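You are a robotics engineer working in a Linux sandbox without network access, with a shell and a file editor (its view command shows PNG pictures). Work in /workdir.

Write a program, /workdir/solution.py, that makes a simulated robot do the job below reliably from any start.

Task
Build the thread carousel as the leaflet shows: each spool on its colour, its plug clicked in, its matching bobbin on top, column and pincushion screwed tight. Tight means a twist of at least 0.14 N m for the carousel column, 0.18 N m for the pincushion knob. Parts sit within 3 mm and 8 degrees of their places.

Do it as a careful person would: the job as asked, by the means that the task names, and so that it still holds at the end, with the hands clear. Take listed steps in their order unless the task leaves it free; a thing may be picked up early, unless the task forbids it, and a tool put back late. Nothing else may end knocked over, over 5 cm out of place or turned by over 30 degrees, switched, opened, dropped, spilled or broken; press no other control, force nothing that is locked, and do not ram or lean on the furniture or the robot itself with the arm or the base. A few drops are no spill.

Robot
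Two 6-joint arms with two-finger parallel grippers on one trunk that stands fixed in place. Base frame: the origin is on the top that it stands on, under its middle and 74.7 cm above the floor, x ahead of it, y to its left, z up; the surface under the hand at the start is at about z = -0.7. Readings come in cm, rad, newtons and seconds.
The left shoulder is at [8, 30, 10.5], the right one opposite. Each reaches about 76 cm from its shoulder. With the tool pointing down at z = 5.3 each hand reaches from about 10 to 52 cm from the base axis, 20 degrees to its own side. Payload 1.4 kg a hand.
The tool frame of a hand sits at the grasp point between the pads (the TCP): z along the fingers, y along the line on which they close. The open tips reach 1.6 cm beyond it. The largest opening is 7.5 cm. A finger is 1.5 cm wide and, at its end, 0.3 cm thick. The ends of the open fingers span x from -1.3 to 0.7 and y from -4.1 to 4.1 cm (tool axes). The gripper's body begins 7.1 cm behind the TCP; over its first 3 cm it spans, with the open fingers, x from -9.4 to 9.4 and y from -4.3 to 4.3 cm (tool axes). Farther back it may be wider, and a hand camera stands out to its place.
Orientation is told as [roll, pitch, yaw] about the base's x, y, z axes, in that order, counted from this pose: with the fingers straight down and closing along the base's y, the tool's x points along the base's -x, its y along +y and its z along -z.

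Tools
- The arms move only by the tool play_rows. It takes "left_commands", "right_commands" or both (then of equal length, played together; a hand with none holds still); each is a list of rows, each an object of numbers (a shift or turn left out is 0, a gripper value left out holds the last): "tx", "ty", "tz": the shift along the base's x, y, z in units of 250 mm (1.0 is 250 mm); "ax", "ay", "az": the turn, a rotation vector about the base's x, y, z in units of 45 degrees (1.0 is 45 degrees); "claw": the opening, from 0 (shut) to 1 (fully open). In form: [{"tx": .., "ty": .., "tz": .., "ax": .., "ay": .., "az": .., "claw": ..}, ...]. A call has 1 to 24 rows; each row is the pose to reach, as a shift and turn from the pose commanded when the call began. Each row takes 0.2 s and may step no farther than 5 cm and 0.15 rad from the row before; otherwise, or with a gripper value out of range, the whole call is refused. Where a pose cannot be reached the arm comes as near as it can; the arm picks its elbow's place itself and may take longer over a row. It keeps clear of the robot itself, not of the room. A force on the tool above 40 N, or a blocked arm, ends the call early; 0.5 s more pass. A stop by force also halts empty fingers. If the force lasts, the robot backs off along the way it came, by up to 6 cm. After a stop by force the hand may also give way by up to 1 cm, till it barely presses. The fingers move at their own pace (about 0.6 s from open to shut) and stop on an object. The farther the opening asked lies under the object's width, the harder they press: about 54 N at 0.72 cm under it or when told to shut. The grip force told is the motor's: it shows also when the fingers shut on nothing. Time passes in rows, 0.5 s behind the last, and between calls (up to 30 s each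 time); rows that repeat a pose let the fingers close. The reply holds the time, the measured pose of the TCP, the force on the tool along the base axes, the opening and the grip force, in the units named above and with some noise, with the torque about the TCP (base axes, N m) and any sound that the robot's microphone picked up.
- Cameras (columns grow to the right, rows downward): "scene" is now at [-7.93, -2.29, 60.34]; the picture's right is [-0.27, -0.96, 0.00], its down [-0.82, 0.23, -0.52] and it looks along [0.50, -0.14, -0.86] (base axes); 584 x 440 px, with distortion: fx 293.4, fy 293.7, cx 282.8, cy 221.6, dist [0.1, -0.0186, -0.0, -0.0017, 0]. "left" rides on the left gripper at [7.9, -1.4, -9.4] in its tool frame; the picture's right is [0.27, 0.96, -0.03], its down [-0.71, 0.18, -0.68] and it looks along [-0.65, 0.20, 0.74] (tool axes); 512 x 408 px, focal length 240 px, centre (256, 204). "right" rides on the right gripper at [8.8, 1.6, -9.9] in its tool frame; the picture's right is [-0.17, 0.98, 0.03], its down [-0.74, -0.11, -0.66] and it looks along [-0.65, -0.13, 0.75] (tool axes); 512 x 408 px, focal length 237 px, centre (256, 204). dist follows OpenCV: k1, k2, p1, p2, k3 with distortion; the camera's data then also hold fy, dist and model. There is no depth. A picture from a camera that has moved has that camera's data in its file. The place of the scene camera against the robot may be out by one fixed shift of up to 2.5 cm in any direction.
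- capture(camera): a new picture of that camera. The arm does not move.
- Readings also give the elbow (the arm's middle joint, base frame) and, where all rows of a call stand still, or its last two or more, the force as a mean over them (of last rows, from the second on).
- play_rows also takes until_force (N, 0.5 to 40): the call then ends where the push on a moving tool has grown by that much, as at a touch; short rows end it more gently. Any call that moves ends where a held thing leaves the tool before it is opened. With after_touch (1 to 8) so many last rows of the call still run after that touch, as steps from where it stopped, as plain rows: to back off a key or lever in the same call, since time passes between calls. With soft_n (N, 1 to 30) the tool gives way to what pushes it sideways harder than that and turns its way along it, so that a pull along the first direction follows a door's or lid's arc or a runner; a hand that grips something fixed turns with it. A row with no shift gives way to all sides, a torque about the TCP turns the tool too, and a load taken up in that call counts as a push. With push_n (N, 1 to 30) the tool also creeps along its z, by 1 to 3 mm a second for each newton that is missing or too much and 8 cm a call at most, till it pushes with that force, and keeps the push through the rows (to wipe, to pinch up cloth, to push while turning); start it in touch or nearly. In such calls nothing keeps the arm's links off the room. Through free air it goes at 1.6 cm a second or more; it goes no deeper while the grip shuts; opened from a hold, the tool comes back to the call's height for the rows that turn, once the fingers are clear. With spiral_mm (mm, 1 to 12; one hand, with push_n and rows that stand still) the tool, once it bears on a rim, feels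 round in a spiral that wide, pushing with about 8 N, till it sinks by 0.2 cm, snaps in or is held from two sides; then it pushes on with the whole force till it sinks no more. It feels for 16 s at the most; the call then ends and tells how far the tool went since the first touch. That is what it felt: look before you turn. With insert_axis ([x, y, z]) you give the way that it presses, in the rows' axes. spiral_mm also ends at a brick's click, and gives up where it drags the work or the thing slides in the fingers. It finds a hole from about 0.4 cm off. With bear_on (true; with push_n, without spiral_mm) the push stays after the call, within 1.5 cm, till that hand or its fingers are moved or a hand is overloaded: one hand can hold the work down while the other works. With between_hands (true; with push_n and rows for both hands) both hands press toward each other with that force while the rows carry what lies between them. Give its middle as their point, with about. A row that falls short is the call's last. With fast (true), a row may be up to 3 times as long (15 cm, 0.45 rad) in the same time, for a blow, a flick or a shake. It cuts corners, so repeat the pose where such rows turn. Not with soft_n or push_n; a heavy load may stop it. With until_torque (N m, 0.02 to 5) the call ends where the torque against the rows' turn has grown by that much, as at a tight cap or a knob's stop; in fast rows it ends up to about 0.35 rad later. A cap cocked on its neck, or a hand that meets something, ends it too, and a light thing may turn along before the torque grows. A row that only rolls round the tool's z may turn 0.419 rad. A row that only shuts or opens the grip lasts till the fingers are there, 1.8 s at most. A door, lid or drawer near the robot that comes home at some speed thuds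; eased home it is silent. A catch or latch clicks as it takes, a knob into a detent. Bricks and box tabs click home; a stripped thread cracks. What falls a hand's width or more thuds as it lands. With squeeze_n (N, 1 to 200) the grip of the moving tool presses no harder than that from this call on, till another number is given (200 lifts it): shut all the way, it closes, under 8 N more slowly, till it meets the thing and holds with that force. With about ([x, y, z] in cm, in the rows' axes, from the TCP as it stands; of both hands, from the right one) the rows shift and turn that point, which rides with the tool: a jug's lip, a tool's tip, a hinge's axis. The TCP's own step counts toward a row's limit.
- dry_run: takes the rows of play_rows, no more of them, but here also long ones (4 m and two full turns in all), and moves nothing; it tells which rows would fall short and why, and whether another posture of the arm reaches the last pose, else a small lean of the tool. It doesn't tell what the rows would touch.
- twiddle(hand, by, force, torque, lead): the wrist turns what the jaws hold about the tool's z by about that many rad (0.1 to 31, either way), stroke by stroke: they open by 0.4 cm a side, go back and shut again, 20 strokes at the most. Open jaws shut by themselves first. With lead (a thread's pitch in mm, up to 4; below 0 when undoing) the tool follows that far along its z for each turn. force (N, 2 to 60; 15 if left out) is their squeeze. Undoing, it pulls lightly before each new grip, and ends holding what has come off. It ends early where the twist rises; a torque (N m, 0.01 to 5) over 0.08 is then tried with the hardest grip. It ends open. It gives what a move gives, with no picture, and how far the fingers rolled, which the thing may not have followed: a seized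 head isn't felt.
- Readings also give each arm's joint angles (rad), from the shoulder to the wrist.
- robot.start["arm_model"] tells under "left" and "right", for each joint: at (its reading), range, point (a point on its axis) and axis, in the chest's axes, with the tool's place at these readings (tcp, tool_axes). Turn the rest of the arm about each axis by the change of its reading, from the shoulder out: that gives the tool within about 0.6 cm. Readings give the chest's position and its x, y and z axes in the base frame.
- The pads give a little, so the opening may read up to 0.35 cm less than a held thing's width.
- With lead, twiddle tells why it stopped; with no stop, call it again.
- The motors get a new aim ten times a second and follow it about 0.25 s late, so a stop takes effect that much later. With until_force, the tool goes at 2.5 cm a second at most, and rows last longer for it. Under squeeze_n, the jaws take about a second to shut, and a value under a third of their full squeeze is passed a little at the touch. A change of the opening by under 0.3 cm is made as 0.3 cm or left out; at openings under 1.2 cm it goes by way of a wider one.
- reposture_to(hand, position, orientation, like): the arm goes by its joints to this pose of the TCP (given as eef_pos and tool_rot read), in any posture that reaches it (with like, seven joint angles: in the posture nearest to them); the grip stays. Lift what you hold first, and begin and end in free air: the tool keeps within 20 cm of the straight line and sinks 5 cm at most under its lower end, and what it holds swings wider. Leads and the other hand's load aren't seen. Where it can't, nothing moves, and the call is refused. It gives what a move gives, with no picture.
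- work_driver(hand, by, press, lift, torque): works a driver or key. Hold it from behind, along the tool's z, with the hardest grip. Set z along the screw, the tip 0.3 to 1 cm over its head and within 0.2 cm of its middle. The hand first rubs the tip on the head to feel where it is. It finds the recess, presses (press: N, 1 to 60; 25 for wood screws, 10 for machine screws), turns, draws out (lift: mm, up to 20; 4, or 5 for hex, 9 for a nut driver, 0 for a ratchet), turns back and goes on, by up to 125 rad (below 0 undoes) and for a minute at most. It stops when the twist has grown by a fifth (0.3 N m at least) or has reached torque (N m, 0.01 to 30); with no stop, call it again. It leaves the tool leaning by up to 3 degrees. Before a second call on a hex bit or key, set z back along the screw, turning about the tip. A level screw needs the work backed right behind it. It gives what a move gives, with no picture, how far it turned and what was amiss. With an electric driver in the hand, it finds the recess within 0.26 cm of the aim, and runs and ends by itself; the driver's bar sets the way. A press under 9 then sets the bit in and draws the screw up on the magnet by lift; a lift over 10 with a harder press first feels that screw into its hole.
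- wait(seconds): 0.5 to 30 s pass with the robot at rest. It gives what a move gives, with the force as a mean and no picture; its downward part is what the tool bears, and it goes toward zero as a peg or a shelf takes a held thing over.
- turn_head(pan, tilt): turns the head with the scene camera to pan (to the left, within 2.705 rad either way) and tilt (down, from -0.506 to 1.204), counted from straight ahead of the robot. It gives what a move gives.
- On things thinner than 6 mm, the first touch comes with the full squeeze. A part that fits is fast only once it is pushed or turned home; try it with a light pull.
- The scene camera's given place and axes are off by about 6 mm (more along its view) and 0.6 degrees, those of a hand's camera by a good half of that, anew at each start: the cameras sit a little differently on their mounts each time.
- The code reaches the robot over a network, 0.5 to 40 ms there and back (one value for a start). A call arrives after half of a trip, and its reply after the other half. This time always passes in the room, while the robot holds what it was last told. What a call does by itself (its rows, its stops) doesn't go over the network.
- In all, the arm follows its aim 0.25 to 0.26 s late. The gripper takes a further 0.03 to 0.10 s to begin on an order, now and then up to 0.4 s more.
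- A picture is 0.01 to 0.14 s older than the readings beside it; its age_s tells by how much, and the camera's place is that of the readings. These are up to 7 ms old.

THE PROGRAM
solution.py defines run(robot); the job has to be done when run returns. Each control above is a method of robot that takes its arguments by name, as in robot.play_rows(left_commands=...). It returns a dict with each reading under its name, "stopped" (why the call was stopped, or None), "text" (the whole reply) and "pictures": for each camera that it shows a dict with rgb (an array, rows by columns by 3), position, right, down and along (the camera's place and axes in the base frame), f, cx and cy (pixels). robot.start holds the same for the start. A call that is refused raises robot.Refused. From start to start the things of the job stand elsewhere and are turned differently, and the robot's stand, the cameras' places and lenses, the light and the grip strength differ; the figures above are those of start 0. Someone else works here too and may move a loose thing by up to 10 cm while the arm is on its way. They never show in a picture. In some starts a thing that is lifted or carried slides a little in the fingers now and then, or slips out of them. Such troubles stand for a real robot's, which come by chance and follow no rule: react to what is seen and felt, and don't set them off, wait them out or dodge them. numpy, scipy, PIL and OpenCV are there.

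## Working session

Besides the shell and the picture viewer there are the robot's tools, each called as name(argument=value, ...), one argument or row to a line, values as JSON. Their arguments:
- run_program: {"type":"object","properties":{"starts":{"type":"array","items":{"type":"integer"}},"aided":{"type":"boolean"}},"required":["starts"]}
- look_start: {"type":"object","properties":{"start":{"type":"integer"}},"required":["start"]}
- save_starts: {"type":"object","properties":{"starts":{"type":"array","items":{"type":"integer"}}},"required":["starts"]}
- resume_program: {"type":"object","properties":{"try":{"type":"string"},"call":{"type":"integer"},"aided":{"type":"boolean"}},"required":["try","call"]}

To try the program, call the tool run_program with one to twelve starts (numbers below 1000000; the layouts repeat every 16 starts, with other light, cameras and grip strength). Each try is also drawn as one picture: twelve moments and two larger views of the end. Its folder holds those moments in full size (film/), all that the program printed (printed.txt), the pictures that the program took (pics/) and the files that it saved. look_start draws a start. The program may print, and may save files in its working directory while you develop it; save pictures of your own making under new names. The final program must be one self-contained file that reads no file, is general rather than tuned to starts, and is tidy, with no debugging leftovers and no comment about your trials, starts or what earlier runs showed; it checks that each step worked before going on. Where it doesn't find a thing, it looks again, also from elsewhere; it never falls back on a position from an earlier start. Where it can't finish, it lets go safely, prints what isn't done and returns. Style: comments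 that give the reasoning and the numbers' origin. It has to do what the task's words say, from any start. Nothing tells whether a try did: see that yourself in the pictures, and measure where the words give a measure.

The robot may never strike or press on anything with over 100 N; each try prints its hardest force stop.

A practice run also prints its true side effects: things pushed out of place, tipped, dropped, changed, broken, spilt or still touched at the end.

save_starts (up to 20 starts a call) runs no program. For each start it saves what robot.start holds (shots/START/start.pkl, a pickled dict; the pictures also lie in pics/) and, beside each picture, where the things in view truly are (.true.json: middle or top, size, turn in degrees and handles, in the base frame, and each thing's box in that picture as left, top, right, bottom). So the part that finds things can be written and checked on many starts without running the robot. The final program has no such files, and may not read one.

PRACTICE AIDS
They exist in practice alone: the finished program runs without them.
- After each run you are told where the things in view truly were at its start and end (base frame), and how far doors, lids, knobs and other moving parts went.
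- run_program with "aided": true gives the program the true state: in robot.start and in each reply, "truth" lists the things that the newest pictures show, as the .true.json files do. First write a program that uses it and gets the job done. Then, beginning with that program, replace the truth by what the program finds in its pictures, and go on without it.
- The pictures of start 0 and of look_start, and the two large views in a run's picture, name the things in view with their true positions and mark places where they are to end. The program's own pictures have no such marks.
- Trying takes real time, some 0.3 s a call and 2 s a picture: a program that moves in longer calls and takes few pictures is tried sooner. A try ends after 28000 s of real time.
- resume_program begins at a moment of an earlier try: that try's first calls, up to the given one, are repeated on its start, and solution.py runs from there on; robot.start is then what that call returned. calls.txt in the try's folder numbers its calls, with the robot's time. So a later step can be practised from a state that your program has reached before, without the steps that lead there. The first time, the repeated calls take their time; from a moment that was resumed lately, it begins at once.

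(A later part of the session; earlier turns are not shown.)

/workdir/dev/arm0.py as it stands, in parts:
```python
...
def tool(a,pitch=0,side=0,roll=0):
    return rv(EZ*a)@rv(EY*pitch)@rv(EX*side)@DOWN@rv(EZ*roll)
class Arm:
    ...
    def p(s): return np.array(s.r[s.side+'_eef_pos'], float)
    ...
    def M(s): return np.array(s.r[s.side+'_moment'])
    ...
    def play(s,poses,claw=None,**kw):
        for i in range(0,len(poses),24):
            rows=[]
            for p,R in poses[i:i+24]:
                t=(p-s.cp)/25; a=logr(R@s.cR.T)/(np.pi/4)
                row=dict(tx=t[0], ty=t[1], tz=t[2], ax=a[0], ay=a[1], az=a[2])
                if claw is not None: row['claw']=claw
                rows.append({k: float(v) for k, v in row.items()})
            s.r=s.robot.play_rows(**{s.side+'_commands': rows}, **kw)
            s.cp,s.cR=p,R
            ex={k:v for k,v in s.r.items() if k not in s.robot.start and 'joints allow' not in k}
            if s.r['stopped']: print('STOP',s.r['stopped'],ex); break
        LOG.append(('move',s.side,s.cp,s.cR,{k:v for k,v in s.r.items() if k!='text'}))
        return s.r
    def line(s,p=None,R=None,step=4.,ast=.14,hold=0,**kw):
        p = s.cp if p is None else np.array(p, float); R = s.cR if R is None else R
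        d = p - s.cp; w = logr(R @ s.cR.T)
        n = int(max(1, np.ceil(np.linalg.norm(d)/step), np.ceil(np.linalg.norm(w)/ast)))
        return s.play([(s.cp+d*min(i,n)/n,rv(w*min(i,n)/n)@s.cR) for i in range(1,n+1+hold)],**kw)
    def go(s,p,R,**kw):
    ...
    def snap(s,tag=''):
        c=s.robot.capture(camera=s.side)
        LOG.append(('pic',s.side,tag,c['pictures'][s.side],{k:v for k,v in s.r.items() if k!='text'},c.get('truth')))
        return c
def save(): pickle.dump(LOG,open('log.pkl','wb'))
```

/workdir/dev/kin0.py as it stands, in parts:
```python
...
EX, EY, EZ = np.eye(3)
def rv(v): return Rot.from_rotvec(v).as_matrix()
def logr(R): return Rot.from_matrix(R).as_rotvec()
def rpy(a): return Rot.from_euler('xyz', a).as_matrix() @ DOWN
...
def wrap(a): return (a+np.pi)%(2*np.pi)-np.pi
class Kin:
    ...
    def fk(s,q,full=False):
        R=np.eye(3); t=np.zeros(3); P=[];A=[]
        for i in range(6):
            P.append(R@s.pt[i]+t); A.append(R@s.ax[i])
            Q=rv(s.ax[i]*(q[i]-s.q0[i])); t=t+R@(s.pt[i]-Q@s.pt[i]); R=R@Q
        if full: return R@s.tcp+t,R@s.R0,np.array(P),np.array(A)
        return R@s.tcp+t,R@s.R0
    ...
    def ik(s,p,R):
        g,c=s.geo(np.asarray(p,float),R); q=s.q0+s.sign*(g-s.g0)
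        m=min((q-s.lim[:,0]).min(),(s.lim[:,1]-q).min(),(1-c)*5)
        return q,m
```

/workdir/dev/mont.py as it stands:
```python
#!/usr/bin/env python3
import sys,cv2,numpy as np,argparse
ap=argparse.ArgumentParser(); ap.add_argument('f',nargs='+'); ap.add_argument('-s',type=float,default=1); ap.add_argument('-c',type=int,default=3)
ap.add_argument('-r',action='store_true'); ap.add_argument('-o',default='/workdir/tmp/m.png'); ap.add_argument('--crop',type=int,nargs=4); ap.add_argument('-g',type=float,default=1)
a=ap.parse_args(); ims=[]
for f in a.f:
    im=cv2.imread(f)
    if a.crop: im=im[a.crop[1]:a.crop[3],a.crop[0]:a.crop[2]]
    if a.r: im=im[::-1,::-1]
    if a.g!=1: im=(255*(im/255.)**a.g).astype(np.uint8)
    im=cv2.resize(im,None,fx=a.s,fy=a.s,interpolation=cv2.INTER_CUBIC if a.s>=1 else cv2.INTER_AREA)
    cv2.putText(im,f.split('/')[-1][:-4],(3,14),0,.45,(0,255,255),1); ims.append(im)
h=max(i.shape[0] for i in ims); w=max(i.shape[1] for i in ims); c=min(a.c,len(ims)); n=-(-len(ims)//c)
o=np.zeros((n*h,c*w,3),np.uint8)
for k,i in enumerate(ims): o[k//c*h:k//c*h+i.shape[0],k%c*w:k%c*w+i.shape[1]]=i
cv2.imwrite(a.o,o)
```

View /workdir/tmp/m.png

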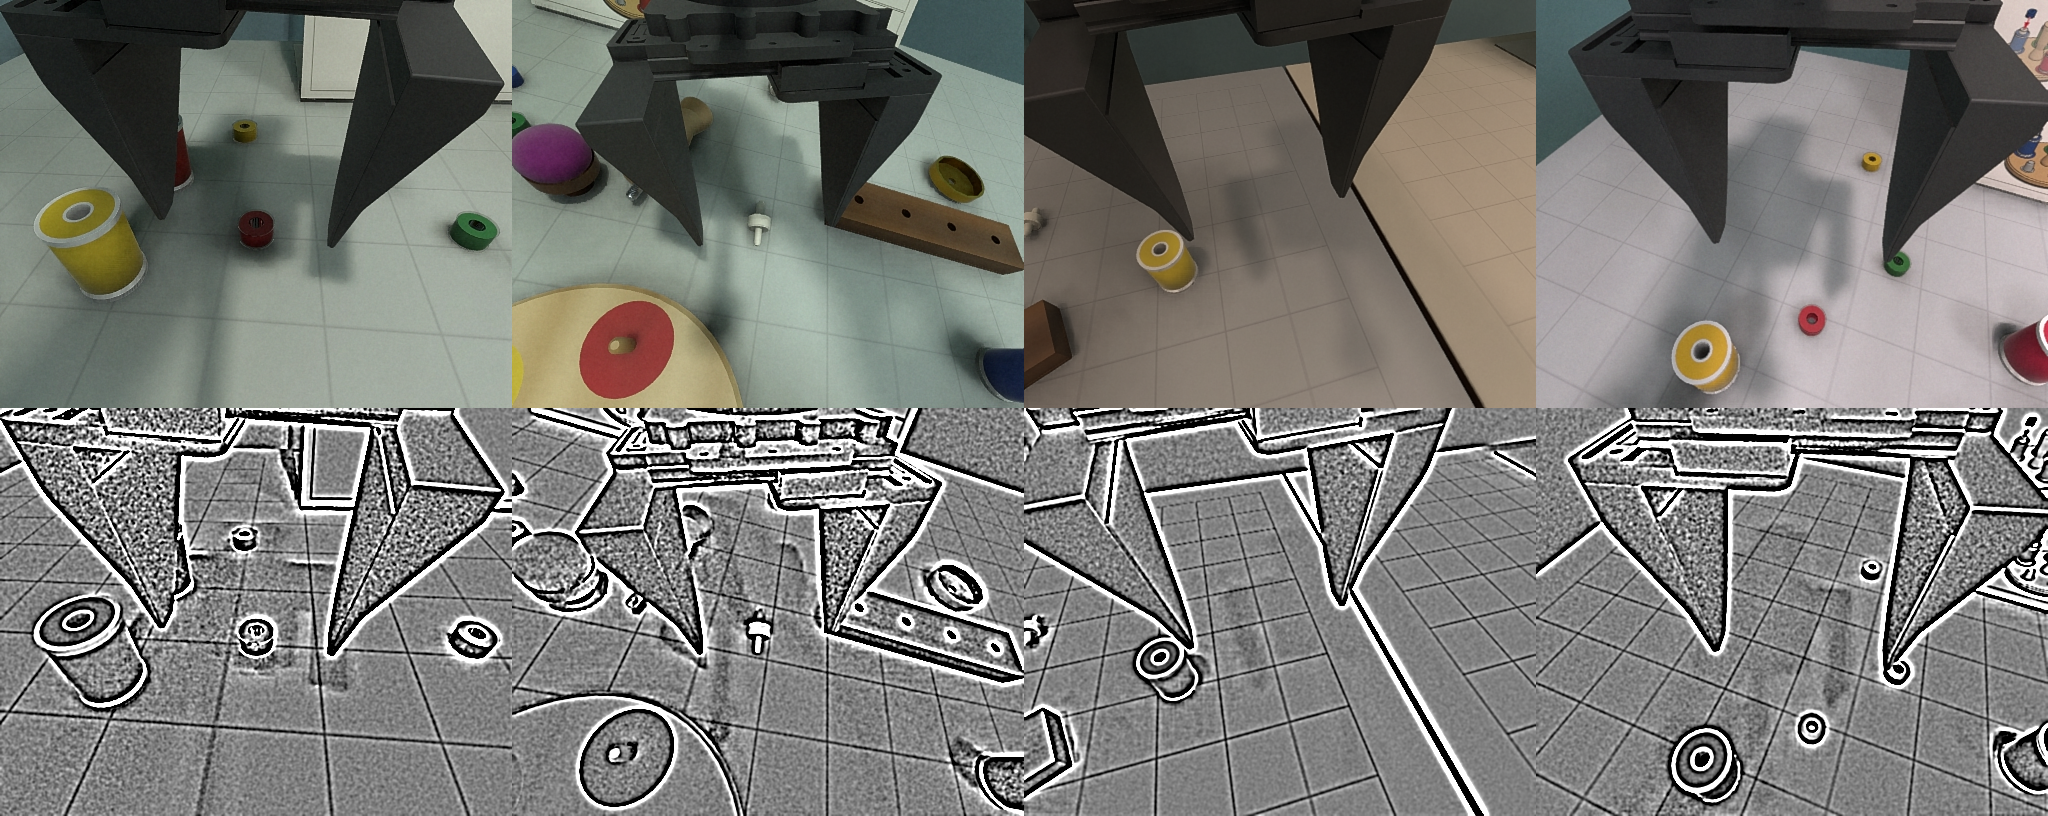

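```bash
cd /workdir && cat > dev/grid0.py <<'E'
from scipy.optimize import least_squares
class View:
    def __init__(s,pic):
        s.rgb=pic['rgb']; s.f=pic['f']; s.c=np.array([pic['cx'],pic['cy']])-.5
        s.p=np.array(pic['position'],float); s.R=Rot.from_matrix(np.array([pic['right'],pic['down'],pic['along']]).T).as_matrix()
    def rays(s,uv): return np.c_[(uv-s.c)/s.f,np.ones(len(uv))]
    def proj(s,P):
        d=(np.asarray(P)-s.p)@s.R; return s.c+s.f*d[...,:2]/d[...,2:]
def strokes(v):
    g=np.log(v.rgb.astype(np.float32).mean(2)+5)
    fine=cv2.GaussianBlur(g,(0,0),1.3); d=fine-cv2.GaussianBlur(g,(0,0),4)
    k=np.ones((9,9),np.uint8)
    calm=(cv2.dilate(fine,k)-cv2.erode(fine,k)<.22)&(fine>np.percentile(fine,70)-.75)
    gy,gx=np.gradient(d); gxy,gxx=np.gradient(gx); gyy=np.gradient(gy,axis=0)
    th=.5*np.arctan2(2*gxy,gxx-gyy); root=np.hypot((gxx-gyy)/2,gxy); lam=(gxx+gyy)/2+root
    nx,ny=np.cos(th),np.sin(th); t=-(gx*nx+gy*ny)/np.maximum(lam,1e-9)
    on=calm&(np.abs(t)<.75)&(lam>max(3.0*np.median(np.abs(gxx[calm])),4e-4))
    out=[]
    used=np.zeros(on.shape,bool); found=[]
    for a in np.arange(0,np.pi,np.pi/8):
        m=on&(np.abs(np.sin(th-a))<.42)
        n,lab,st,_=cv2.connectedComponentsWithStats(m.astype(np.uint8))
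        ys,xs=np.nonzero(m&(st[:,4]>=14)[lab]); l=lab[ys,xs]; o=np.argsort(l)
        found+=[(ys[i],xs[i]) for i in np.split(o,np.nonzero(np.diff(l[o]))[0]+1) if len(i)]
    for y,x in sorted(found,key=lambda f:-len(f[0])):
        if used[y,x].mean()>.2: continue
        P=np.c_[x+t[y,x]*nx[y,x],y+t[y,x]*ny[y,x]]; m=P.mean(0)
        w,V=np.linalg.eigh(np.cov((P-m).T))
        if w[0]<.35 and w[1]>12:
            used[y,x]=True; out.append(np.r_[m-V[:,1]*np.sqrt(w[1]),m+V[:,1]*np.sqrt(w[1])])
    return np.array(out).reshape(-1,2,2)
def level(v,S,yaw=None):
    a,b=v.rays(S[:,0]),v.rays(S[:,1]); ln=np.linalg.norm(S[:,0]-S[:,1],axis=1)
    N=np.cross(a,b); N/=np.linalg.norm(N,axis=1)[:,None]
    if yaw is None:
        w=N@v.R.T; yaw=np.angle((ln*np.exp(4j*np.arctan2(w[:,1],w[:,0]))).sum())/4
    R=rv(-EZ*yaw)@v.R
    for sc in (.15,.1,.06,.03,.02,.01,.01,.005):
        w=N@R.T; fam=(np.abs(w[:,1])<np.abs(w[:,0])).astype(int); e=np.eye(3)[fam]
        r=(w*e).sum(1); J=np.cross(w,e); sg=np.hypot(sc,.3/ln); W=ln/(1+(r/sg)**2)**2/sg**2
        R=rv(-np.linalg.solve(J.T@(J*W[:,None])+np.eye(3)*100,J.T@(r*W)))@R
    ok=np.abs(r)<2.5*sg
    return R,yaw,fam,ok,ln
E
python3 - <<'E'
exec(open('/workdir/dev/kin0.py').read());exec(open('/workdir/dev/grid0.py').read())
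np.set_printoptions(precision=2,suppress=True,linewidth=200)
L=pickle.load(open('/workdir/runs/005_start10/log.pkl','rb'))
cs=[L[100][3],L[56][3]]+[pickle.load(open(f'/workdir/shots/{s}/start.pkl','rb'))['pictures'][c] for s,c in ((2,'right'),(3,'left'),(8,'left'),(11,'left'))]
ims=[]
for c in cs:
    v=View(c); t=time.time(); S=strokes(v); R,yaw,fam,ok,ln=level(v,S); 
    print(len(S),ok.sum(),time.time()-t,np.degrees(yaw),np.degrees(logr(rv(EZ*yaw)@R@v.R.T)))
    d=v.rays(S.mean(1))@R.T; P=rv(-EZ*yaw)@v.p+d*((-.4-v.p[2])/d[:,2])[:,None]
    for f in (0,1): print('   ',np.sort(P[ok&(fam==f)&(ln>14),1-f]).round(1))
    im=c['rgb'][...,::-1].copy()
    for s,f,o in zip(S,fam,ok): cv2.line(im,tuple(s[0].astype(int)),tuple(s[1].astype(int)),((0,255,0),(255,255,0))[f] if o else (0,0,255))
    ims.append(im)
cv2.imwrite('/workdir/tmp/m.png',np.vstack([np.hstack(ims[:3]),np.hstack(ims[3:])]))
E
```

```text
72 61 0.06560635566711426 -5.530066163640964 [ 2.51 -0.54  1.08]
    [ 7.9 12.9 18.  18.  23.  23.  23.  23.  23.  28.  28.1 28.1 33.1 33.1 33.1 38.2 43.3 48.4 48.4 53.5 58.7]
    [32.5 32.5 32.5 32.5 37.5 37.5 37.6 37.6 42.5 42.6 42.6 42.6 42.6 47.6 47.7 47.7 47.8 52.7 52.9 57.8 58.9]
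87 71 0.04679417610168457 -6.694257245836681 [ 2.26 -2.    1.47]
    [-36.5 -36.5 -31.7 -31.7 -26.8 -26.7 -21.7 -21.7 -21.7 -16.8 -16.8 -16.7 -11.8 -11.8 -11.8  -6.7  -6.7  -6.7  -1.7  -1.7  -1.7   3.3   8.4  13.4  18.4]
    [26.8 26.8 31.8 31.8 31.8 31.8 31.8 31.8 36.8 41.8 41.8 41.9 46.9 46.9 46.9 47.  47.  51.7 51.8 52.  57.5]
102 93 0.04981398582458496 -3.949572022265318 [-1.58 -1.61 -0.27]
    [-73.8 -68.9 -63.7 -63.7 -63.7 -58.7 -58.7 -53.7 -53.7 -53.7 -48.6 -48.6 -48.6 -48.6 -43.5 -43.5 -32.8 -27.8 -27.8 -27.8 -27.8 -27.8 -22.8 -22.7 -22.7 -17.6 -17.6 -12.6 -12.6 -12.6  -7.5  -2.4]
    [34.9 34.9 39.9 39.9 40.  40.  40.  45.  45.  45.  45.  50.1 50.1 50.1 50.1 50.1 55.1 55.1 55.1 55.2 55.2 55.2 60.2 60.2 60.2 60.2 60.2 60.3 65.3 65.3 65.3 65.3 65.3]
91 84 0.04685711860656738 -12.885422413742514 [-1.69  3.41 -0.26]
    [18.1 23.  23.  23.  27.9 28.  28.  32.8 32.8 32.9 37.7 37.7 37.7 37.7 37.7 42.6 42.7 42.7 42.7 42.7 47.5 47.5 47.5 47.5 52.3 52.4 52.4 52.4 57.3 57.3 57.3 62.2]
    [22.6 27.5 27.5 27.5 32.4 32.4 32.4 32.4 32.4 32.4 32.4 37.3 37.3 37.3 37.3 37.3 37.3 42.2 42.2 42.2 42.2 42.2 47.1 47.1 47.1 47.1 47.1 52.  52.  52.2 56.9 56.9]
79 70 0.045630455017089844 17.9306594417875 [-1.75  0.96 -0.38]
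    [-9.4 -4.3 -4.3 -4.3  0.8  0.9  0.9  6.   6.   6.   6.   6.  11.1 11.1 11.1 11.2 11.2 16.2 16.3 16.3 16.3 21.4 21.4 26.5 26.6 26.6 31.8 31.8]
    [41.6 41.6 41.6 41.6 41.6 46.7 46.7 46.8 46.8 46.8 46.8 51.8 51.8 51.8 51.9 51.9 57.  57.  62.1]
80 68 0.04643559455871582 9.499755833146759 [ 0.63 -0.77 -0.82]
    [-0.3  4.7  4.7  4.7  9.7  9.7  9.7  9.7 14.8 14.8 14.8 14.8 19.8 19.8 19.8 19.8 19.8 24.8 24.8 24.8 24.8 29.9 29.9 29.9 34.9 34.9 34.9]
    [40.2 40.2 40.2 40.2 40.2 45.2 45.2 45.2 45.3 45.3 45.3 45.3 50.2 50.2 50.3 50.3 50.3 50.3 50.3 55.2 55.2 55.3 55.3 60.3 60.4 60.4 65.3 70.3 70.3 75.8]
```

View /workdir/tmp/m.png

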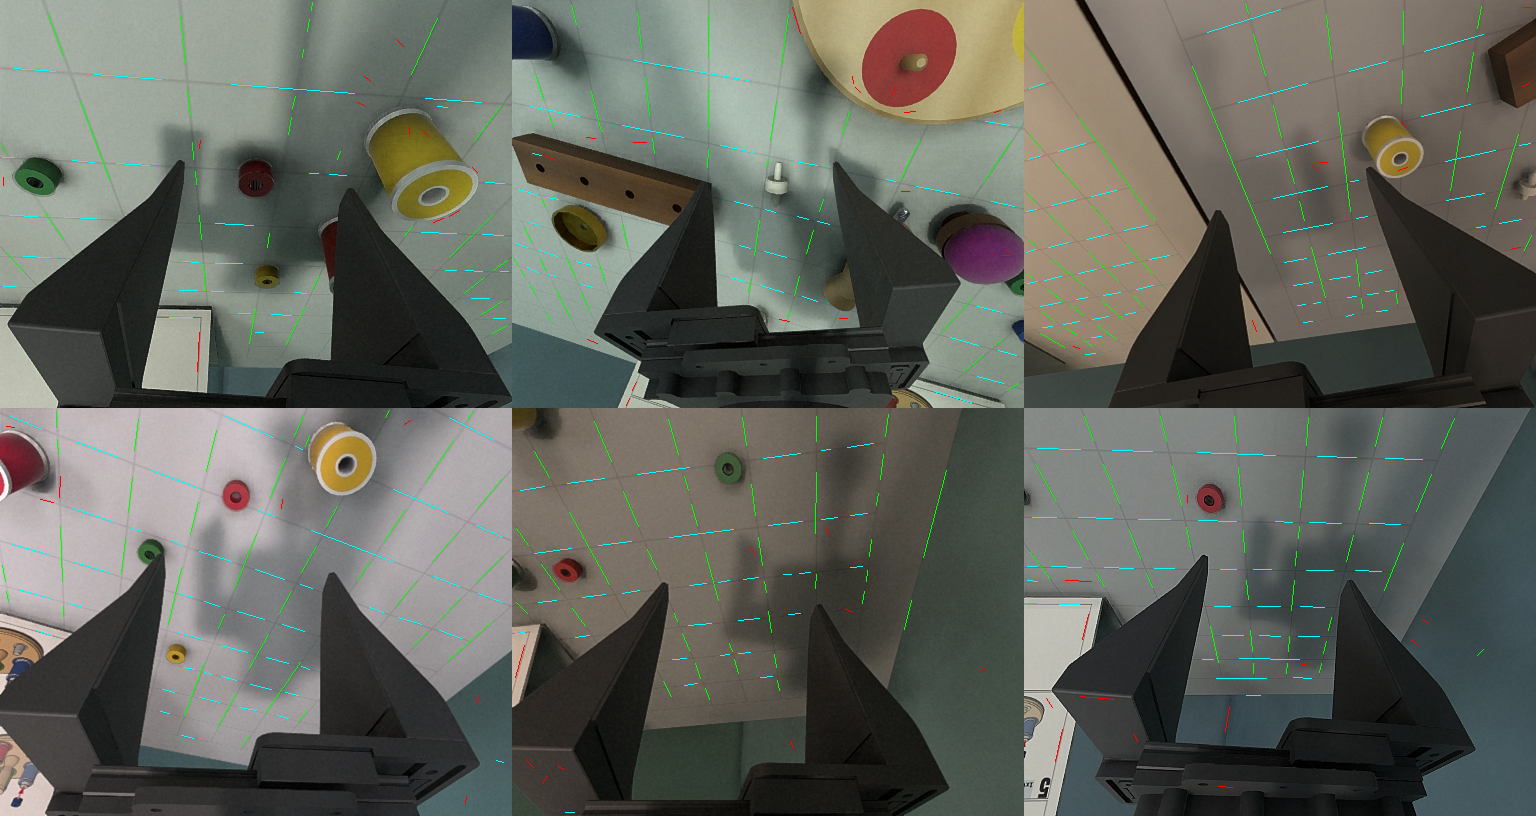

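```bash
cd /workdir && cat >> dev/grid0.py <<'E'
def gridfit(v,S,mat):
    """mat=(yaw,ox,oy); world table z=0; v holds the prior"""
    R,yaw,fam,ok,ln=level(v,S,mat[0])
    S,fam,ln=S[ok],fam[ok],ln[ok]
    p=rv(-EZ*yaw)@v.p-np.r_[mat[1:],0]
    ray=np.stack([v.rays(S[:,0]),v.rays(S[:,1])],1)
    d=ray.mean(1)@R.T; good=d[:,2]<-.2
    ray,fam,ln,d=ray[good],fam[good],ln[good],d[good]
    u=-d[np.arange(len(d)),1-fam]/d[:,2]
    hs=p[2]+np.arange(-1.8,1.8,.03)
    Z=np.array([(np.exp(2j*np.pi*np.outer(hs,u[fam==f])/5)*ln[fam==f]).sum(1) for f in (1,0)])
    i=np.abs(Z).sum(0).argmax(); p[2]=hs[i]
    p[:2]+=wrap(-np.angle(Z[:,i])-2*np.pi*p[:2]/5)*5/2/np.pi
    k=np.round((p[1-fam]+u*p[2])/5)*5; n=np.arange(len(k))
    def res(x):
        Q=rv(x[3:])@R; c=p+x[:3]
        N=np.zeros((len(k),3)); N[n,1-fam]=c[2]; N[:,2]=k-c[1-fam]; N=N@Q
        return ((ray*N[:,None]).sum(2)*(v.f/np.hypot(N[:,0],N[:,1]))[:,None]).ravel()*np.repeat(np.sqrt(ln/20),2)
    s=least_squares(res,np.zeros(6),loss='cauchy',f_scale=.3)
    cov=np.linalg.inv(s.jac.T@s.jac)*.2**2
    return rv(EZ*yaw)@(p+s.x[:3]+np.r_[mat[1:],0]),rv(EZ*yaw)@rv(s.x[3:])@R,np.median(np.abs(s.fun)),np.sqrt(np.diag(cov)),len(k)
E
cat > dev/an1.py <<'E'
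exec(open('/workdir/dev/kin0.py').read());exec(open('/workdir/dev/grid0.py').read())
np.set_printoptions(precision=2,suppress=True,linewidth=200)
L=pickle.load(open('/workdir/runs/005_start10/log.pkl','rb'))
mat=np.array([np.radians(-6.3),2.2,3.1])
D={'left':[],'right':[]}
for i,e in enumerate(L):
    if e[0]!='pic': continue
    v=View(e[3]); v.p[2]+=.4
    p,R,md,sd,n=gridfit(v,strokes(v),mat)
    r=e[4]; s=e[1]; tp=np.array(r[s+'_eef_pos'])+.4*EZ; tR=rpy(r[s+'_tool_rot']); q=np.array(r[s+'_joint angles'])[[0,1,3,4,5,6]]
    dR=R@v.R.T; ttp=p+dR@(tp-v.p)
    D[s].append((i,q,tp,tR,ttp,dR@tR,p,R))
    if i%2: print(i,s[0],n,round(md,2),(sd[:3]*10).round(2),q,'dp',ttp-tp,'rot(tool)',np.degrees(tR.T@logr(dR)),'cam',tR.T@(v.p-tp))
pickle.dump(D,open('/workdir/tmp/D.pkl','wb'))
d=pickle.load(open('/workdir/shots/10/start.pkl','rb'))
for s in D:
    k=Kin(d['arm_model'][s],np.array(d['chest position'])+.4*EZ)
    def res(x):
        o=[]
        for i,q,tp,tR,ttp,ttR,_,_ in D[s]:
            p,R=k.fk(k.ik(tp,tR)[0]+x[:6]); p=p+x[6:9]+R@x[9:12]; R=R@rv(x[12:15])
            o.append(np.r_[ttp-p,logr(ttR@R.T)*15])
        return np.r_[np.ravel(o),x*.05]
    f=least_squares(res,np.zeros(15)); x=f.x
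    print(s,'dq',np.degrees(x[:6]),'base',x[6:9],'cam',x[9:12],np.degrees(x[12:]))
    r=f.fun[:-15].reshape(-1,6); print(r[:,:3].std(0),np.degrees(r[:,3:].std(0)/15))
E
python3 dev/an1.py
```

```text
5 r 58 0.18 [0.07 0.05 0.05] [-0.04  0.26  1.87  0.93  1.56  1.41] dp [ 0.43 -0.28  0.84] rot(tool) [-2.17  0.06 -1.83] cam [ 8.68  1.82 -9.73]
11 r 35 0.15 [0.08 0.08 0.11] [-0.06 -0.04  2.25  0.49  1.57 -0.01] dp [ 0.74 -0.2   1.06] rot(tool) [-0.68 -2.71 -1.83] cam [ 8.64  1.84 -9.75]
19 r 38 0.16 [0.11 0.08 0.13] [-0.03  0.76  1.12  1.09  1.57  1.41] dp [ 0.31 -0.27  0.81] rot(tool) [-1.95  0.18 -1.78] cam [ 8.65  1.84 -9.75]
25 r 37 0.19 [0.09 0.12 0.1 ] [-0.04  0.51  1.58  0.62  1.57 -0.01] dp [ 0.71 -0.19  1.01] rot(tool) [-0.78 -2.59 -1.82] cam [ 8.67  1.84 -9.74]
33 r 78 0.13 [0.08 0.06 0.07] [ 0.13 -0.42  2.36  1.1   1.57  1.42] dp [ 0.4  -0.15  0.8 ] rot(tool) [-2.42 -0.02 -1.82] cam [ 8.65  1.83 -9.76]
39 r 40 0.17 [0.09 0.13 0.17] [ 0.02 -0.75  2.51  1.11  1.56  0.56] dp [ 0.67 -0.27  0.84] rot(tool) [-1.76 -2.27 -1.98] cam [ 8.67  1.83 -9.72]
45 r 48 0.22 [0.09 0.09 0.08] [ 0.71 -0.37  2.45  1.16  1.56  0.73] dp [0.82 0.44 0.43] rot(tool) [-1.82 -2.23 -2.12] cam [ 8.67  1.81 -9.76]
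51 r 33 0.15 [0.18 0.15 0.17] [ 0.75 -0.57  2.52  1.15  1.62  0.47] dp [0.76 0.47 0.55] rot(tool) [-1.27 -2.49 -1.83] cam [ 8.67  1.87 -9.74]
59 r 62 0.19 [0.09 0.09 0.06] [0.52 0.3  1.87 1.08 1.17 1.71] dp [ 0.33 -0.1   0.52] rot(tool) [-1.69  0.04 -2.93] cam [ 8.64  1.84 -9.75]
65 r 55 0.23 [0.1  0.13 0.12] [0.65 0.27 1.83 1.04 1.62 0.49] dp [0.7  0.45 0.55] rot(tool) [-1.01 -2.17 -1.97] cam [ 8.66  1.83 -9.74]
73 r 66 0.17 [0.13 0.14 0.08] [0.63 0.31 1.62 1.14 1.29 1.8 ] dp [ 0.14 -0.01  0.61] rot(tool) [-1.58  0.26 -2.66] cam [ 8.69  1.87 -9.74]
79 r 63 0.16 [0.08 0.09 0.08] [0.69 0.3  1.63 1.07 1.61 0.48] dp [0.56 0.45 0.65] rot(tool) [-0.99 -2.12 -2.12] cam [ 8.69  1.84 -9.73]
87 r 69 0.18 [0.13 0.15 0.09] [ 1.08 -0.02  1.95  1.24  1.3   1.82] dp [0.17 0.18 0.47] rot(tool) [-1.54  0.11 -2.51] cam [ 8.62  1.82 -9.76]
93 r 63 0.2 [0.1  0.13 0.11] [ 1.16 -0.11  2.02  1.08  1.62  0.53] dp [0.29 0.64 0.55] rot(tool) [-0.88 -2.01 -2.14] cam [ 8.67  1.85 -9.75]
103 l 44 0.15 [0.03 0.06 0.08] [ 0.23 -0.05  2.26  0.5   1.57  0.  ] dp [ 0.08  0.2  -0.11] rot(tool) [-2.39  0.23  0.04] cam [ 7.64 -1.87 -9.52]
111 l 57 0.16 [0.08 0.07 0.08] [ 0.67  0.35  1.63  1.08  1.57 -1.41] dp [0.54 0.34 0.07] rot(tool) [-0.47  3.43  0.33] cam [ 7.64 -1.89 -9.56]
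117 l 44 0.18 [0.05 0.09 0.14] [0.69 0.05 2.08 0.58 1.57 0.01] dp [ 0.25  0.2  -0.25] rot(tool) [-2.82  0.45  0.48] cam [ 7.67 -1.85 -9.54]
125 l 57 0.21 [0.09 0.08 0.06] [ 1.16  0.17  1.81  1.08  1.57 -1.41] dp [ 0.81  0.22 -0.19] rot(tool) [-0.18  3.84  0.35] cam [ 7.66 -1.84 -9.58]
131 l 29 0.21 [0.15 0.12 0.09] [ 1.18 -0.14  2.21  0.63  1.57  0.01] dp [ 0.58  0.21 -0.5 ] rot(tool) [-3.09  0.82  0.73] cam [ 7.68 -1.86 -9.54]
left dq [ 0.73 -0.08  1.29 -1.12  3.22  2.1 ] base [ 0.4  -0.28  0.17] cam [ 0.13 -0.01 -0.07] [0.1  0.4  1.65]
[0.04 0.03 0.16] [0.41 0.12 0.17]
right dq [ 0.18 -0.01 -0.04 -2.09 -0.61 -3.79] base [-0.18 -0.08 -0.05] cam [-0.39 -0.02 -0.65] [ 0.16 -0.59  2.04]
[0.06 0.07 0.09] [0.31 0.17 0.15]
```

```bash
cd /workdir && python3 - <<'E'
s=open('dev/arm0.py').read()
s=s.replace("""            if s.r['stopped']: print('STOP',s.r['stopped'],ex); break""","""            if ex: print('EXTRA',ex)
            if s.r['stopped'] or any('out of reach' in k for k in ex):
                print('STOP',s.r['stopped']); s.cp,s.cR=s.p,s.R; break""")
open('dev/arm0.py','w').write(s)
E
cat dev/kin0.py dev/arm0.py - > solution.py <<'E'
def run(robot):
    L=Arm(robot,'left'); R=Arm(robot,'right')
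    L.go([28,15,12],tool(-.6)); R.go([28,-45,12],tool(-.6))
    for g in (1,.66,.4,.24,0):
        for A in (L,R):
            A.line(claw=g,hold=2); A.snap('finger'); print(g,A.gap,A.r[A.side+'_gripper_force'])
    R.line(claw=.4); L.line(claw=1)
    L.go([26,13,24],tool(-.8,-1.1,-.45,0.3))
    for roll in (0.8,-.8,-2,1.6):
        R.go([32,-6,12],tool(.75,0,0,roll)); L.r=R.r; L.snap('other')
    L.go([30,30,12],tool(0))
    R.go([28,-8,8],tool(.78))
    rng=np.random.default_rng(0)
    w=np.array([6,13,11,4,4,7])*1e-3
    R.snap('dither')
    for amp,n in ((1.5,6),(2,8),(2.5,12)):
        for i in range(5):
            p=np.array([28,-8,8])+rng.uniform(-.5,.5,3); q=R.k.ik(p,tool(.78))[0]
            R.line(p,tool(.78)); e0=R.p-p; e1=(q-R.k.ik(R.p,R.R)[0])*1000//1
            R.play([R.k.fk(q+w*amp*(-1)**j*(1-j/n)) for j in range(n+1)])
            print(amp,n,e0,e1,R.p-p,(q-R.k.ik(R.p,R.R)[0])*1000//1); R.snap('dither')
    q0=R.k.ik(R.cp,R.cR)[0]
    for j in range(6):
        o=[]
        for d in (40,30,20,10,0,-40,-30,-20,-10,0):
            q=q0.copy(); q[j]+=d*1e-3; R.play([R.k.fk(q)])
            _,_,P,A=R.k.fk(q,True); tau=A[j]@(np.cross((R.p-P[j])/100,R.F)+R.M)
            o.append(f'{d}:{(R.k.ik(R.p,R.R)[0]-q0)[j]*1000:.1f}({tau:.2f})')
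            if d==0: R.snap(f'j{j}')
        print(j,*o)
    R.go([30,-30,8],tool(0))
    t=time.time()
    for z in (1,8):
      for a in (0,1.2):
        for pitch in (-.5,0,.4):
            o=[]
            for roll in (0,.8,1.5,-1.5):
                T=tool(a,pitch,0,roll); rows=[]
                for r in range(28,4,-1):
                    p=np.array([6+r*np.cos(a),-30+r*np.sin(a),z]); tt=(p-R.cp)/25; aa=logr(T@R.cR.T)/(np.pi/4)
                    rows.append(dict(zip(('tx','ty','tz','ax','ay','az'),map(float,np.r_[tt,aa]))))
                x=robot.dry_run(right_commands=rows); m=x.get('right hand would fall short')
                import re
                o.append((29-int(re.findall(r'\d+',m)[0]),m.split(':')[1][9:24]) if m else x['text'][:40])
            print(z,a,pitch,o)
    print(time.time()-t,m)
    save()
E
```

```text
(no output)
```

run_program(
  starts=[10],
)

```text
start 10: the program ran to its end; ended at 136 s after 203 calls; force stops 0; side effects: none; picture: runs/006_start10/film.png
truly, at the start (base frame, cm): carousel base middle [18.8, -1.0, 1.8], turned 0.0 degrees; red silk spool middle [45.0, 28.1, 1.9], turned 163.0 degrees; red silk bobbin middle [39.6, 22.2, 0.2], turned -151.0 degrees; yellow silk spool middle [37.4, 29.6, 1.9], turned -110.0 degrees; yellow silk bobbin middle [50.5, 22.7, 0.2], turned 177.0 degrees; green silk spool middle [32.5, 42.1, 1.9], turned -120.0 degrees; green silk bobbin middle [38.8, 10.2, 0.2], turned 156.0 degrees; blue silk spool middle [22.9, -28.1, 1.9], turned 105.0 degrees; blue silk bobbin middle [44.2, 13.3, 0.2], turned 154.0 degrees; quilting thimble middle [55.7, -32.1, 0.7], turned 64.0 degrees; brass dish middle [40.9, -31.8, 0.3], turned -36.0 degrees; bobbin plug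 middle [50.5, -11.0, 0.5], turned -45.0 degrees; bobbin plug middle [32.7, -9.6, 0.5], turned 122.0 degrees; bobbin plug middle [15.4, -20.8, 0.5], turned -151.0 degrees; bobbin plug middle [19.5, -35.2, 0.5], turned -139.0 degrees; carousel column middle [38.0, -1.6, 1.2], turned 163.0 degrees
truly, at the end (base frame, cm): carousel base middle [18.8, -1.0, 1.8], turned 0.0 degrees; red silk spool middle [45.0, 28.1, 1.9], turned 163.0 degrees; red silk bobbin middle [39.6, 22.2, 0.2], turned -151.0 degrees; yellow silk spool middle [37.4, 29.6, 1.9], turned -110.0 degrees; yellow silk bobbin middle [50.5, 22.7, 0.2], turned 177.0 degrees; green silk spool middle [32.5, 42.1, 1.9], turned -120.0 degrees; green silk bobbin middle [38.8, 10.2, 0.2], turned 156.0 degrees; blue silk spool middle [22.9, -28.1, 1.9], turned 105.0 degrees; blue silk bobbin middle [44.2, 13.3, 0.2], turned 154.0 degrees; quilting thimble middle [55.7, -32.1, 0.7], turned 64.0 degrees; brass dish middle [40.9, -31.8, 0.3], turned -36.0 degrees; bobbin plug middle [50.5, -11.0, 0.5], turned -45.0 degrees; bobbin plug middle [32.7, -9.6, 0.5], turned 122.0 degrees; bobbin plug middle [15.4, -20.8, 0.5], turned -151.0 degrees; bobbin plug middle [19.5, -35.2, 0.5], turned -139.0 degrees; carousel column middle [38.0, -1.6, 1.2], turned 163.0 degrees
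12 [-0.164  0.142 -0.092] [-7. -4.  0. -1.  0. -7.] [-0.024  0.042 -0.032] [ 0. -1. -1.  1.  3.  3.]
0 40:37.3(-0.54) 30:33.9(0.22) 20:23.4(0.26) 10:13.5(0.03) 0:2.2(-0.17) -40:-36.9(0.22) -30:-33.0(-0.12) -20:-27.0(-0.28) -10:-13.9(-0.21) 0:-5.1(-0.11)
1 40:27.5(-0.43) 30:26.6(0.04) 20:26.2(0.78) 10:23.8(-0.70) 0:12.5(0.03) -40:-26.7(-0.15) -30:-25.8(0.78) -20:-24.7(-0.32) -10:-18.3(0.47) 0:-15.1(-0.51)
2 40:34.3(-0.97) 30:31.2(-0.99) 20:22.5(2.54) 10:11.5(-0.12) 0:10.4(2.46) -40:-33.0(-1.48) -30:-33.4(-0.11) -20:-27.2(-1.49) -10:-21.0(-0.49) 0:-10.0(0.95)
3 40:33.6(-0.28) 30:29.8(-0.10) 20:29.7(0.91) 10:17.3(-0.88) 0:8.1(-0.35) -40:-31.5(0.75) -30:-31.3(-0.06) -20:-22.5(1.27) -10:-21.0(-0.23) 0:-10.6(-1.45)
4 40:28.0(-0.26) 30:25.0(0.05) 20:25.0(0.21) 10:21.0(0.14) 0:14.0(0.07) -40:-31.0(0.11) -30:-30.0(0.04) -20:-26.0(-0.19) -10:-16.0(-0.03) 0:-9.0(-0.12)
5 40:26.8(-0.02) 30:26.8(-0.10) 20:21.8(0.04) 10:17.4(0.11) 0:8.2(0.06) -40:-29.6(0.11) -30:-30.6(0.05) -20:-27.3(-0.06) -10:-25.2(0.02) 0:-11.5(-0.06)
1 0 -0.5 [(19, 'would meet the '), (12, 'would meet the '), (14, 'would meet the '), (14, 'would meet the ')]
1 0 0 [(16, 'would meet the '), (8, 'would meet the '), (10, 'would meet the '), (10, 'would meet the ')]
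1 0 0.4 [(11, 'would meet the '), (6, 'would meet the '), (7, 'would meet the '), (7, 'would meet the ')]
1 1.2 -0.5 [(24, 'would meet the '), (13, 'would meet the '), (17, 'would meet the '), (17, 'would meet the ')]
1 1.2 0 [(16, 'would meet the '), (11, 'would meet the '), (13, 'would meet the '), (14, 'would meet the ')]
1 1.2 0.4 [(11, 'would meet the '), (10, 'would meet the '), (11, 'would meet the '), (12, 'would meet the ')]
8 0 -0.5 [(19, 'would meet the '), (11, 'would meet the '), (13, 'would meet the '), (12, 'would meet the ')]
8 0 0 [(12, 'would meet the '), (8, 'would meet the '), (9, 'would meet the '), (9, 'would meet the ')]
8 0 0.4 [(28, 'at its end (1 i'), (8, 'would meet the '), (8, 'would meet the '), (8, 'would meet the ')]
8 1.2 -0.5 [(19, 'would meet the '), (11, 'would meet the '), (13, 'would meet the '), (12, 'would meet the ')]
8 1.2 0 [(12, 'would meet the '), (8, 'would meet the '), (9, 'would meet the '), (9, 'would meet the ')]
8 1.2 0.4 [(28, 'at its end (1 i'), (28, 'at its end (1 i'), (9, 'would meet the '), (28, 'at its end (1 i')]
5.86347222328186 row 1, 20, 21, 22, 23, 24 (row 1: joint 4 at its end (1 is at the shoulder); short by 0.6 cm and 0.052 rad; no clear posture reaches the last pose from here)
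```

```bash
cd /workdir; d=$(ls -d runs/* | tail -1); head -32 $d/printed.txt | cut -c1-250; dev/mont.py $(ls $d/pics/*.png | sed -n '4,5p;8,9p;12,17p') -r -c 4 -g .6
```

```text
EXTRA {'left_mean force': [3.66, -2.07, 1.56], 'right_mean force': [4.02, -2.59, 1.83]}
1 7.49 0.0
EXTRA {'left_mean force': [4.06, -2.51, 1.95], 'right_mean force': [3.74, -2.27, 1.76]}
1 7.49 0.1
EXTRA {'left_mean force': [3.91, -2.52, 1.57], 'right_mean force': [3.63, -2.06, 1.39]}
0.66 5.0 0.0
EXTRA {'left_mean force': [3.75, -2.27, 1.78], 'right_mean force': [3.86, -2.39, 1.83]}
0.66 5.0 0.1
EXTRA {'left_mean force': [3.85, -2.26, 1.69], 'right_mean force': [3.76, -2.22, 1.84]}
0.4 2.99 0.0
EXTRA {'left_mean force': [3.76, -2.17, 1.85], 'right_mean force': [3.63, -2.36, 1.83]}
0.4 2.99 0.1
EXTRA {'left_mean force': [3.83, -2.2, 1.89], 'right_mean force': [3.74, -2.22, 1.56]}
0.24 1.8 0.1
EXTRA {'left_mean force': [4.02, -2.38, 1.76], 'right_mean force': [2.22, -1.21, 1.01]}
0.24 1.8 0.2
EXTRA {'left_mean force': [3.15, -1.37, 1.03], 'right_mean force': [2.57, -1.37, 1.03]}
0 0.0 43.7
EXTRA {'left_mean force': [3.38, -1.59, 1.16], 'right_mean force': [2.41, -1.74, 0.88]}
0 0.0 43.3
EXTRA {'left_mean force': [2.76, -1.43, 1.35], 'right_mean force': [4.22, -2.88, 1.7]}
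EXTRA {'left_mean force': [4.62, -2.75, 1.75], 'right_mean force': [3.47, -2.28, 1.68]}
1.5 6 [-0.067  0.12   0.479] [ -2.   5.  13. -15.   4.  -4.] [-0.157 -0.09  -0.131] [ 0. -6. -1. -7.  4.  2.]
1.5 6 [-0.027 -0.253 -0.613] [  6. -11. -14.   7.   5.  10.] [-0.047  0.047 -0.163] [ 0. -5. -2.  1.  5.  2.]
1.5 6 [-0.377 -0.019  0.136] [-5.  5. -4. -9.  5. -5.] [-0.227  0.101 -0.054] [-6. -2. -1. -3.  4. -1.]
1.5 6 [-0.275  0.034  0.427] [ -5.  10.   2. -12.   3.  -3.] [-0.215 -0.016 -0.043] [-4.  1. -5. -2.  3.  1.]
1.5 6 [ 0.033  0.396 -0.51 ] [ -6. -18.   1.  12.   3.  -6.] [-0.057  0.116 -0.24 ] [ -2. -10.   1.   0.   3.   0.]
2 8 [-0.066 -0.023 -0.041] [ 0. -5.  2. -6.  3.  4.] [-0.086 -0.023 -0.101] [-1. -5.  0. -4.  3.  1.]
2 8 [-0.13   0.097 -0.018] [ -4. -12.  12. -14.   2.  -4.] [ 0.02   0.027 -0.078] [ 0. -4.  1.  0.  2.  4.]
2 8 [ 0.066 -0.141 -0.327] [ 4. -5. -9.  7.  1.  4.] [-0.064  0.019 -0.137] [-2. -5. -1. -1.  1.  0.]
2 8 [-0.235  0.046 -0.377] [ -6.  -2. -15.  10.   1.  -6.] [-0.035 -0.024 -0.107] [-1. -4. -1. -2.  0.  1.]
2 8 [-0.291 -0.256  0.14 ] [ 0.  8. -8. -9.  1.  0.] [-0.011  0.004 -0.   ] [-1. -2.  1. -3. -1.  3.]
```

View /workdir/tmp/m.png

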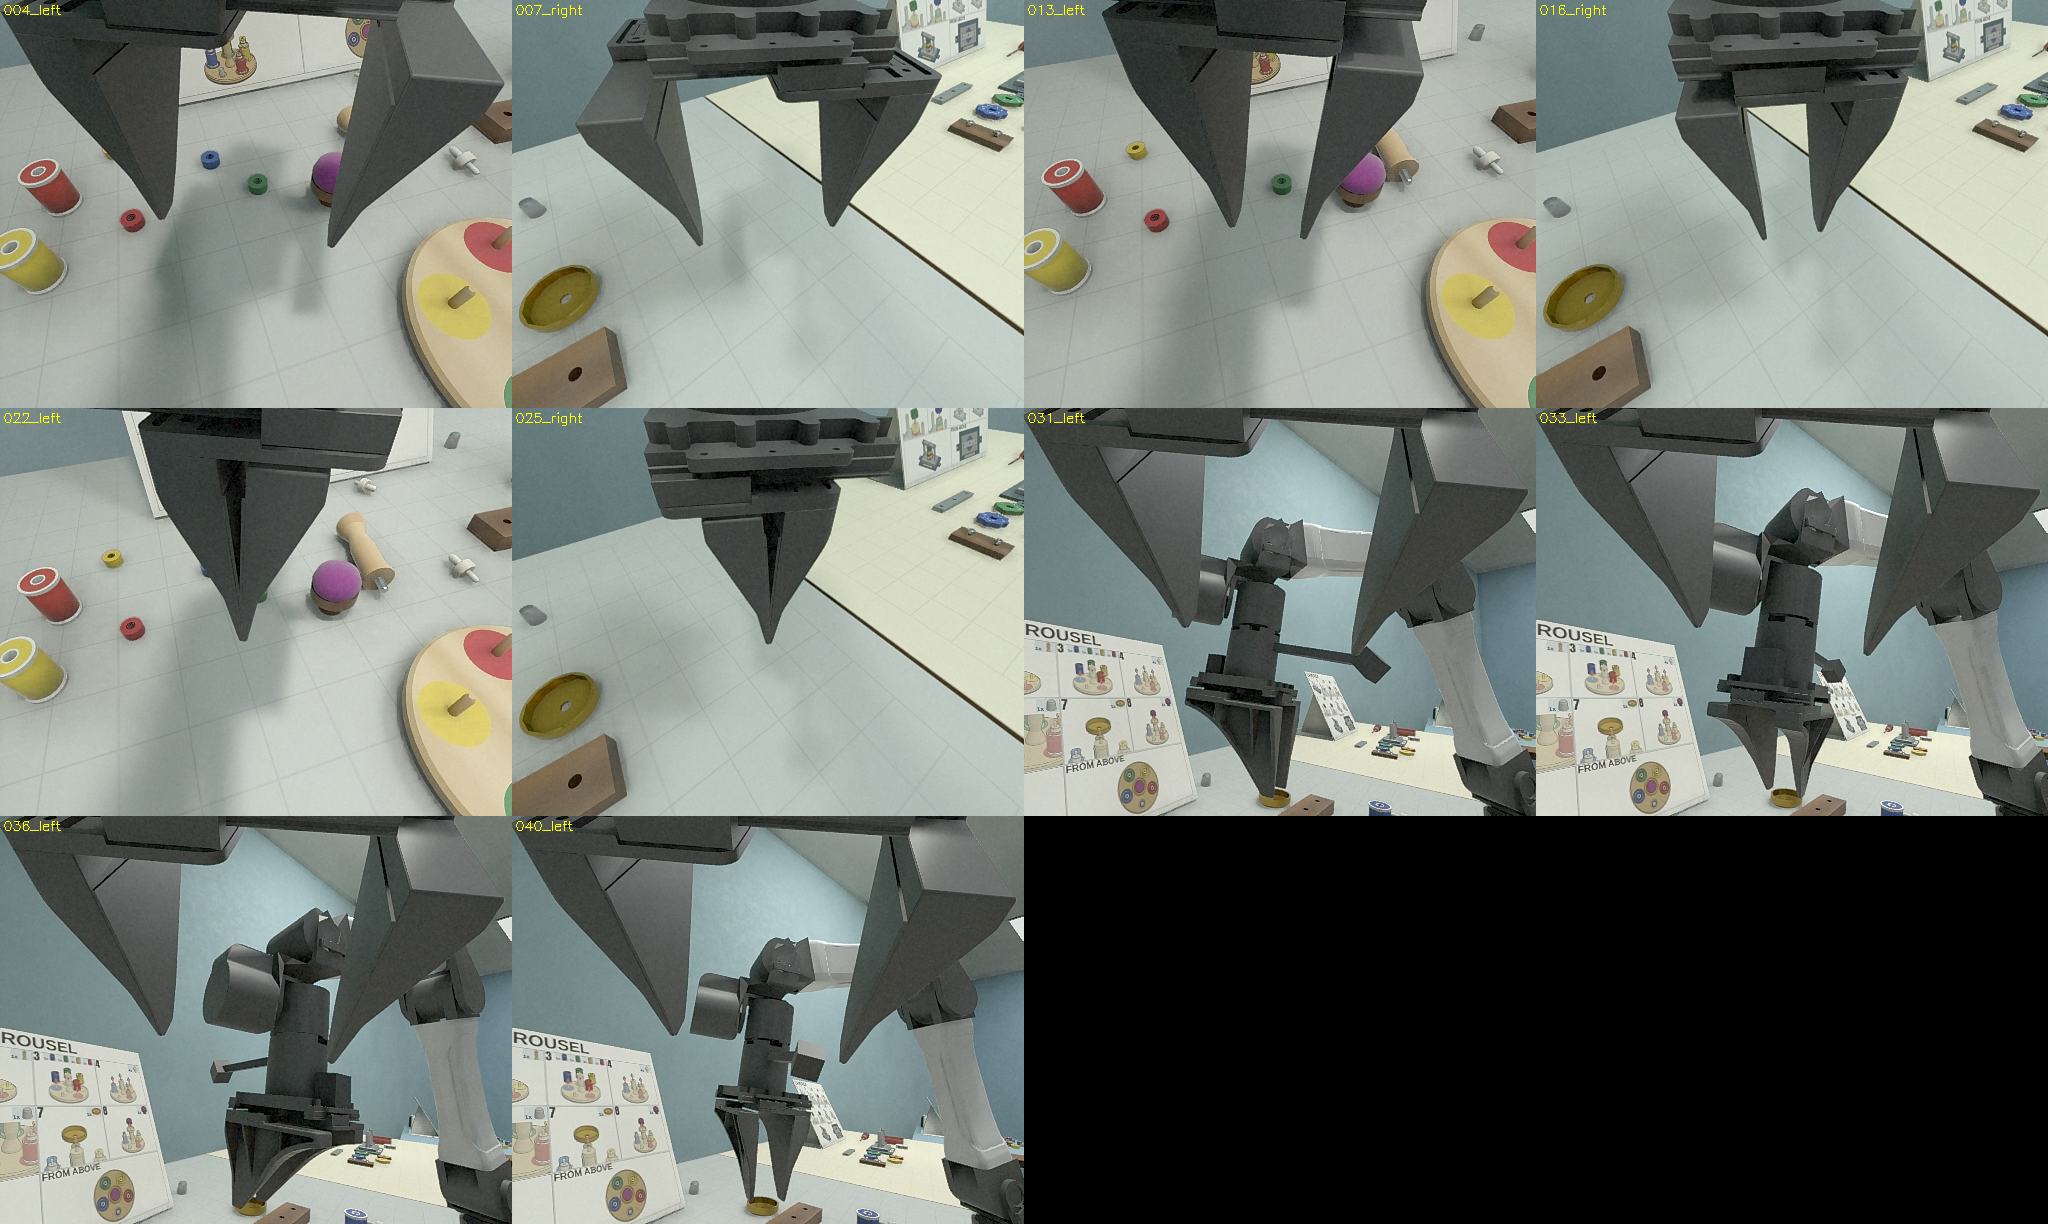

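```bash
cd /workdir && python3 - <<'E'
exec(open('/workdir/dev/kin0.py').read());exec(open('/workdir/dev/grid0.py').read())
ims=[]
for s in (0,1,2,4,8,9,11,15):
    d=pickle.load(open(f'shots/{s}/start.pkl','rb'))
    ys=[]
    for c in ('left','right'):
        v=View(d['pictures'][c]); R,yaw,*_=level(v,strokes(v)); ys.append(-logr(R@v.R.T)[2])
    yaw=np.mean(ys); c=d['pictures']['scene']; v=View(c)
    X,Y=np.meshgrid(np.arange(90,-20,-.33),np.arange(78,-78,-.33),indexing='ij')
    P=np.stack([X,Y,0*X-.5],-1)@rv(EZ*yaw).T
    q=((P-v.p)@v.R).reshape(-1,3); uv=cv2.projectPoints(q,np.zeros(3),np.zeros(3),np.array([[c['f'],0,c['cx']],[0,c['fy'],c['cy']],[0,0,1]]),c['dist'])[0].reshape(*X.shape,2).astype(np.float32)
    im=cv2.remap(c['rgb'][...,::-1],uv,None,cv2.INTER_LINEAR); cv2.putText(im,f'{s} {np.degrees(ys).round()}',(3,14),0,.5,(0,255,255),1); ims.append(im)
cv2.imwrite('tmp/m.png',np.vstack([np.hstack(ims[:4]),np.hstack(ims[4:])]))
ims=[]
for s,c in ((3,'left'),(1,'right'),(10,'left'),(14,'right')):
    d=pickle.load(open(f'shots/{s}/start.pkl','rb')); v=View(d['pictures'][c]); tR=rpy(d[c+'_tool_rot']); tp=np.array(d[c+'_eef_pos'])
    for sg in (1,-1):
        u,w=v.proj(tp+tR@[0,sg*4,-.3]); k=-2.6; M=np.array([[k,0,110-k*u],[0,k,150-k*w]])
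        im=cv2.warpAffine(v.rgb[...,::-1],M,(220,260),flags=cv2.INTER_CUBIC); im=(255*(im/255.)**.55).astype(np.uint8)
        for P in ([0,sg*3.75,0],[0,sg*3.75,1.6]): cv2.circle(im,tuple((M@np.r_[v.proj(tp+tR@P),1]).astype(int)),2,(0,0,255),-1)
        ims.append(im)
cv2.imwrite('tmp/n.png',np.hstack(ims))
E
```

```text
(no output)
```

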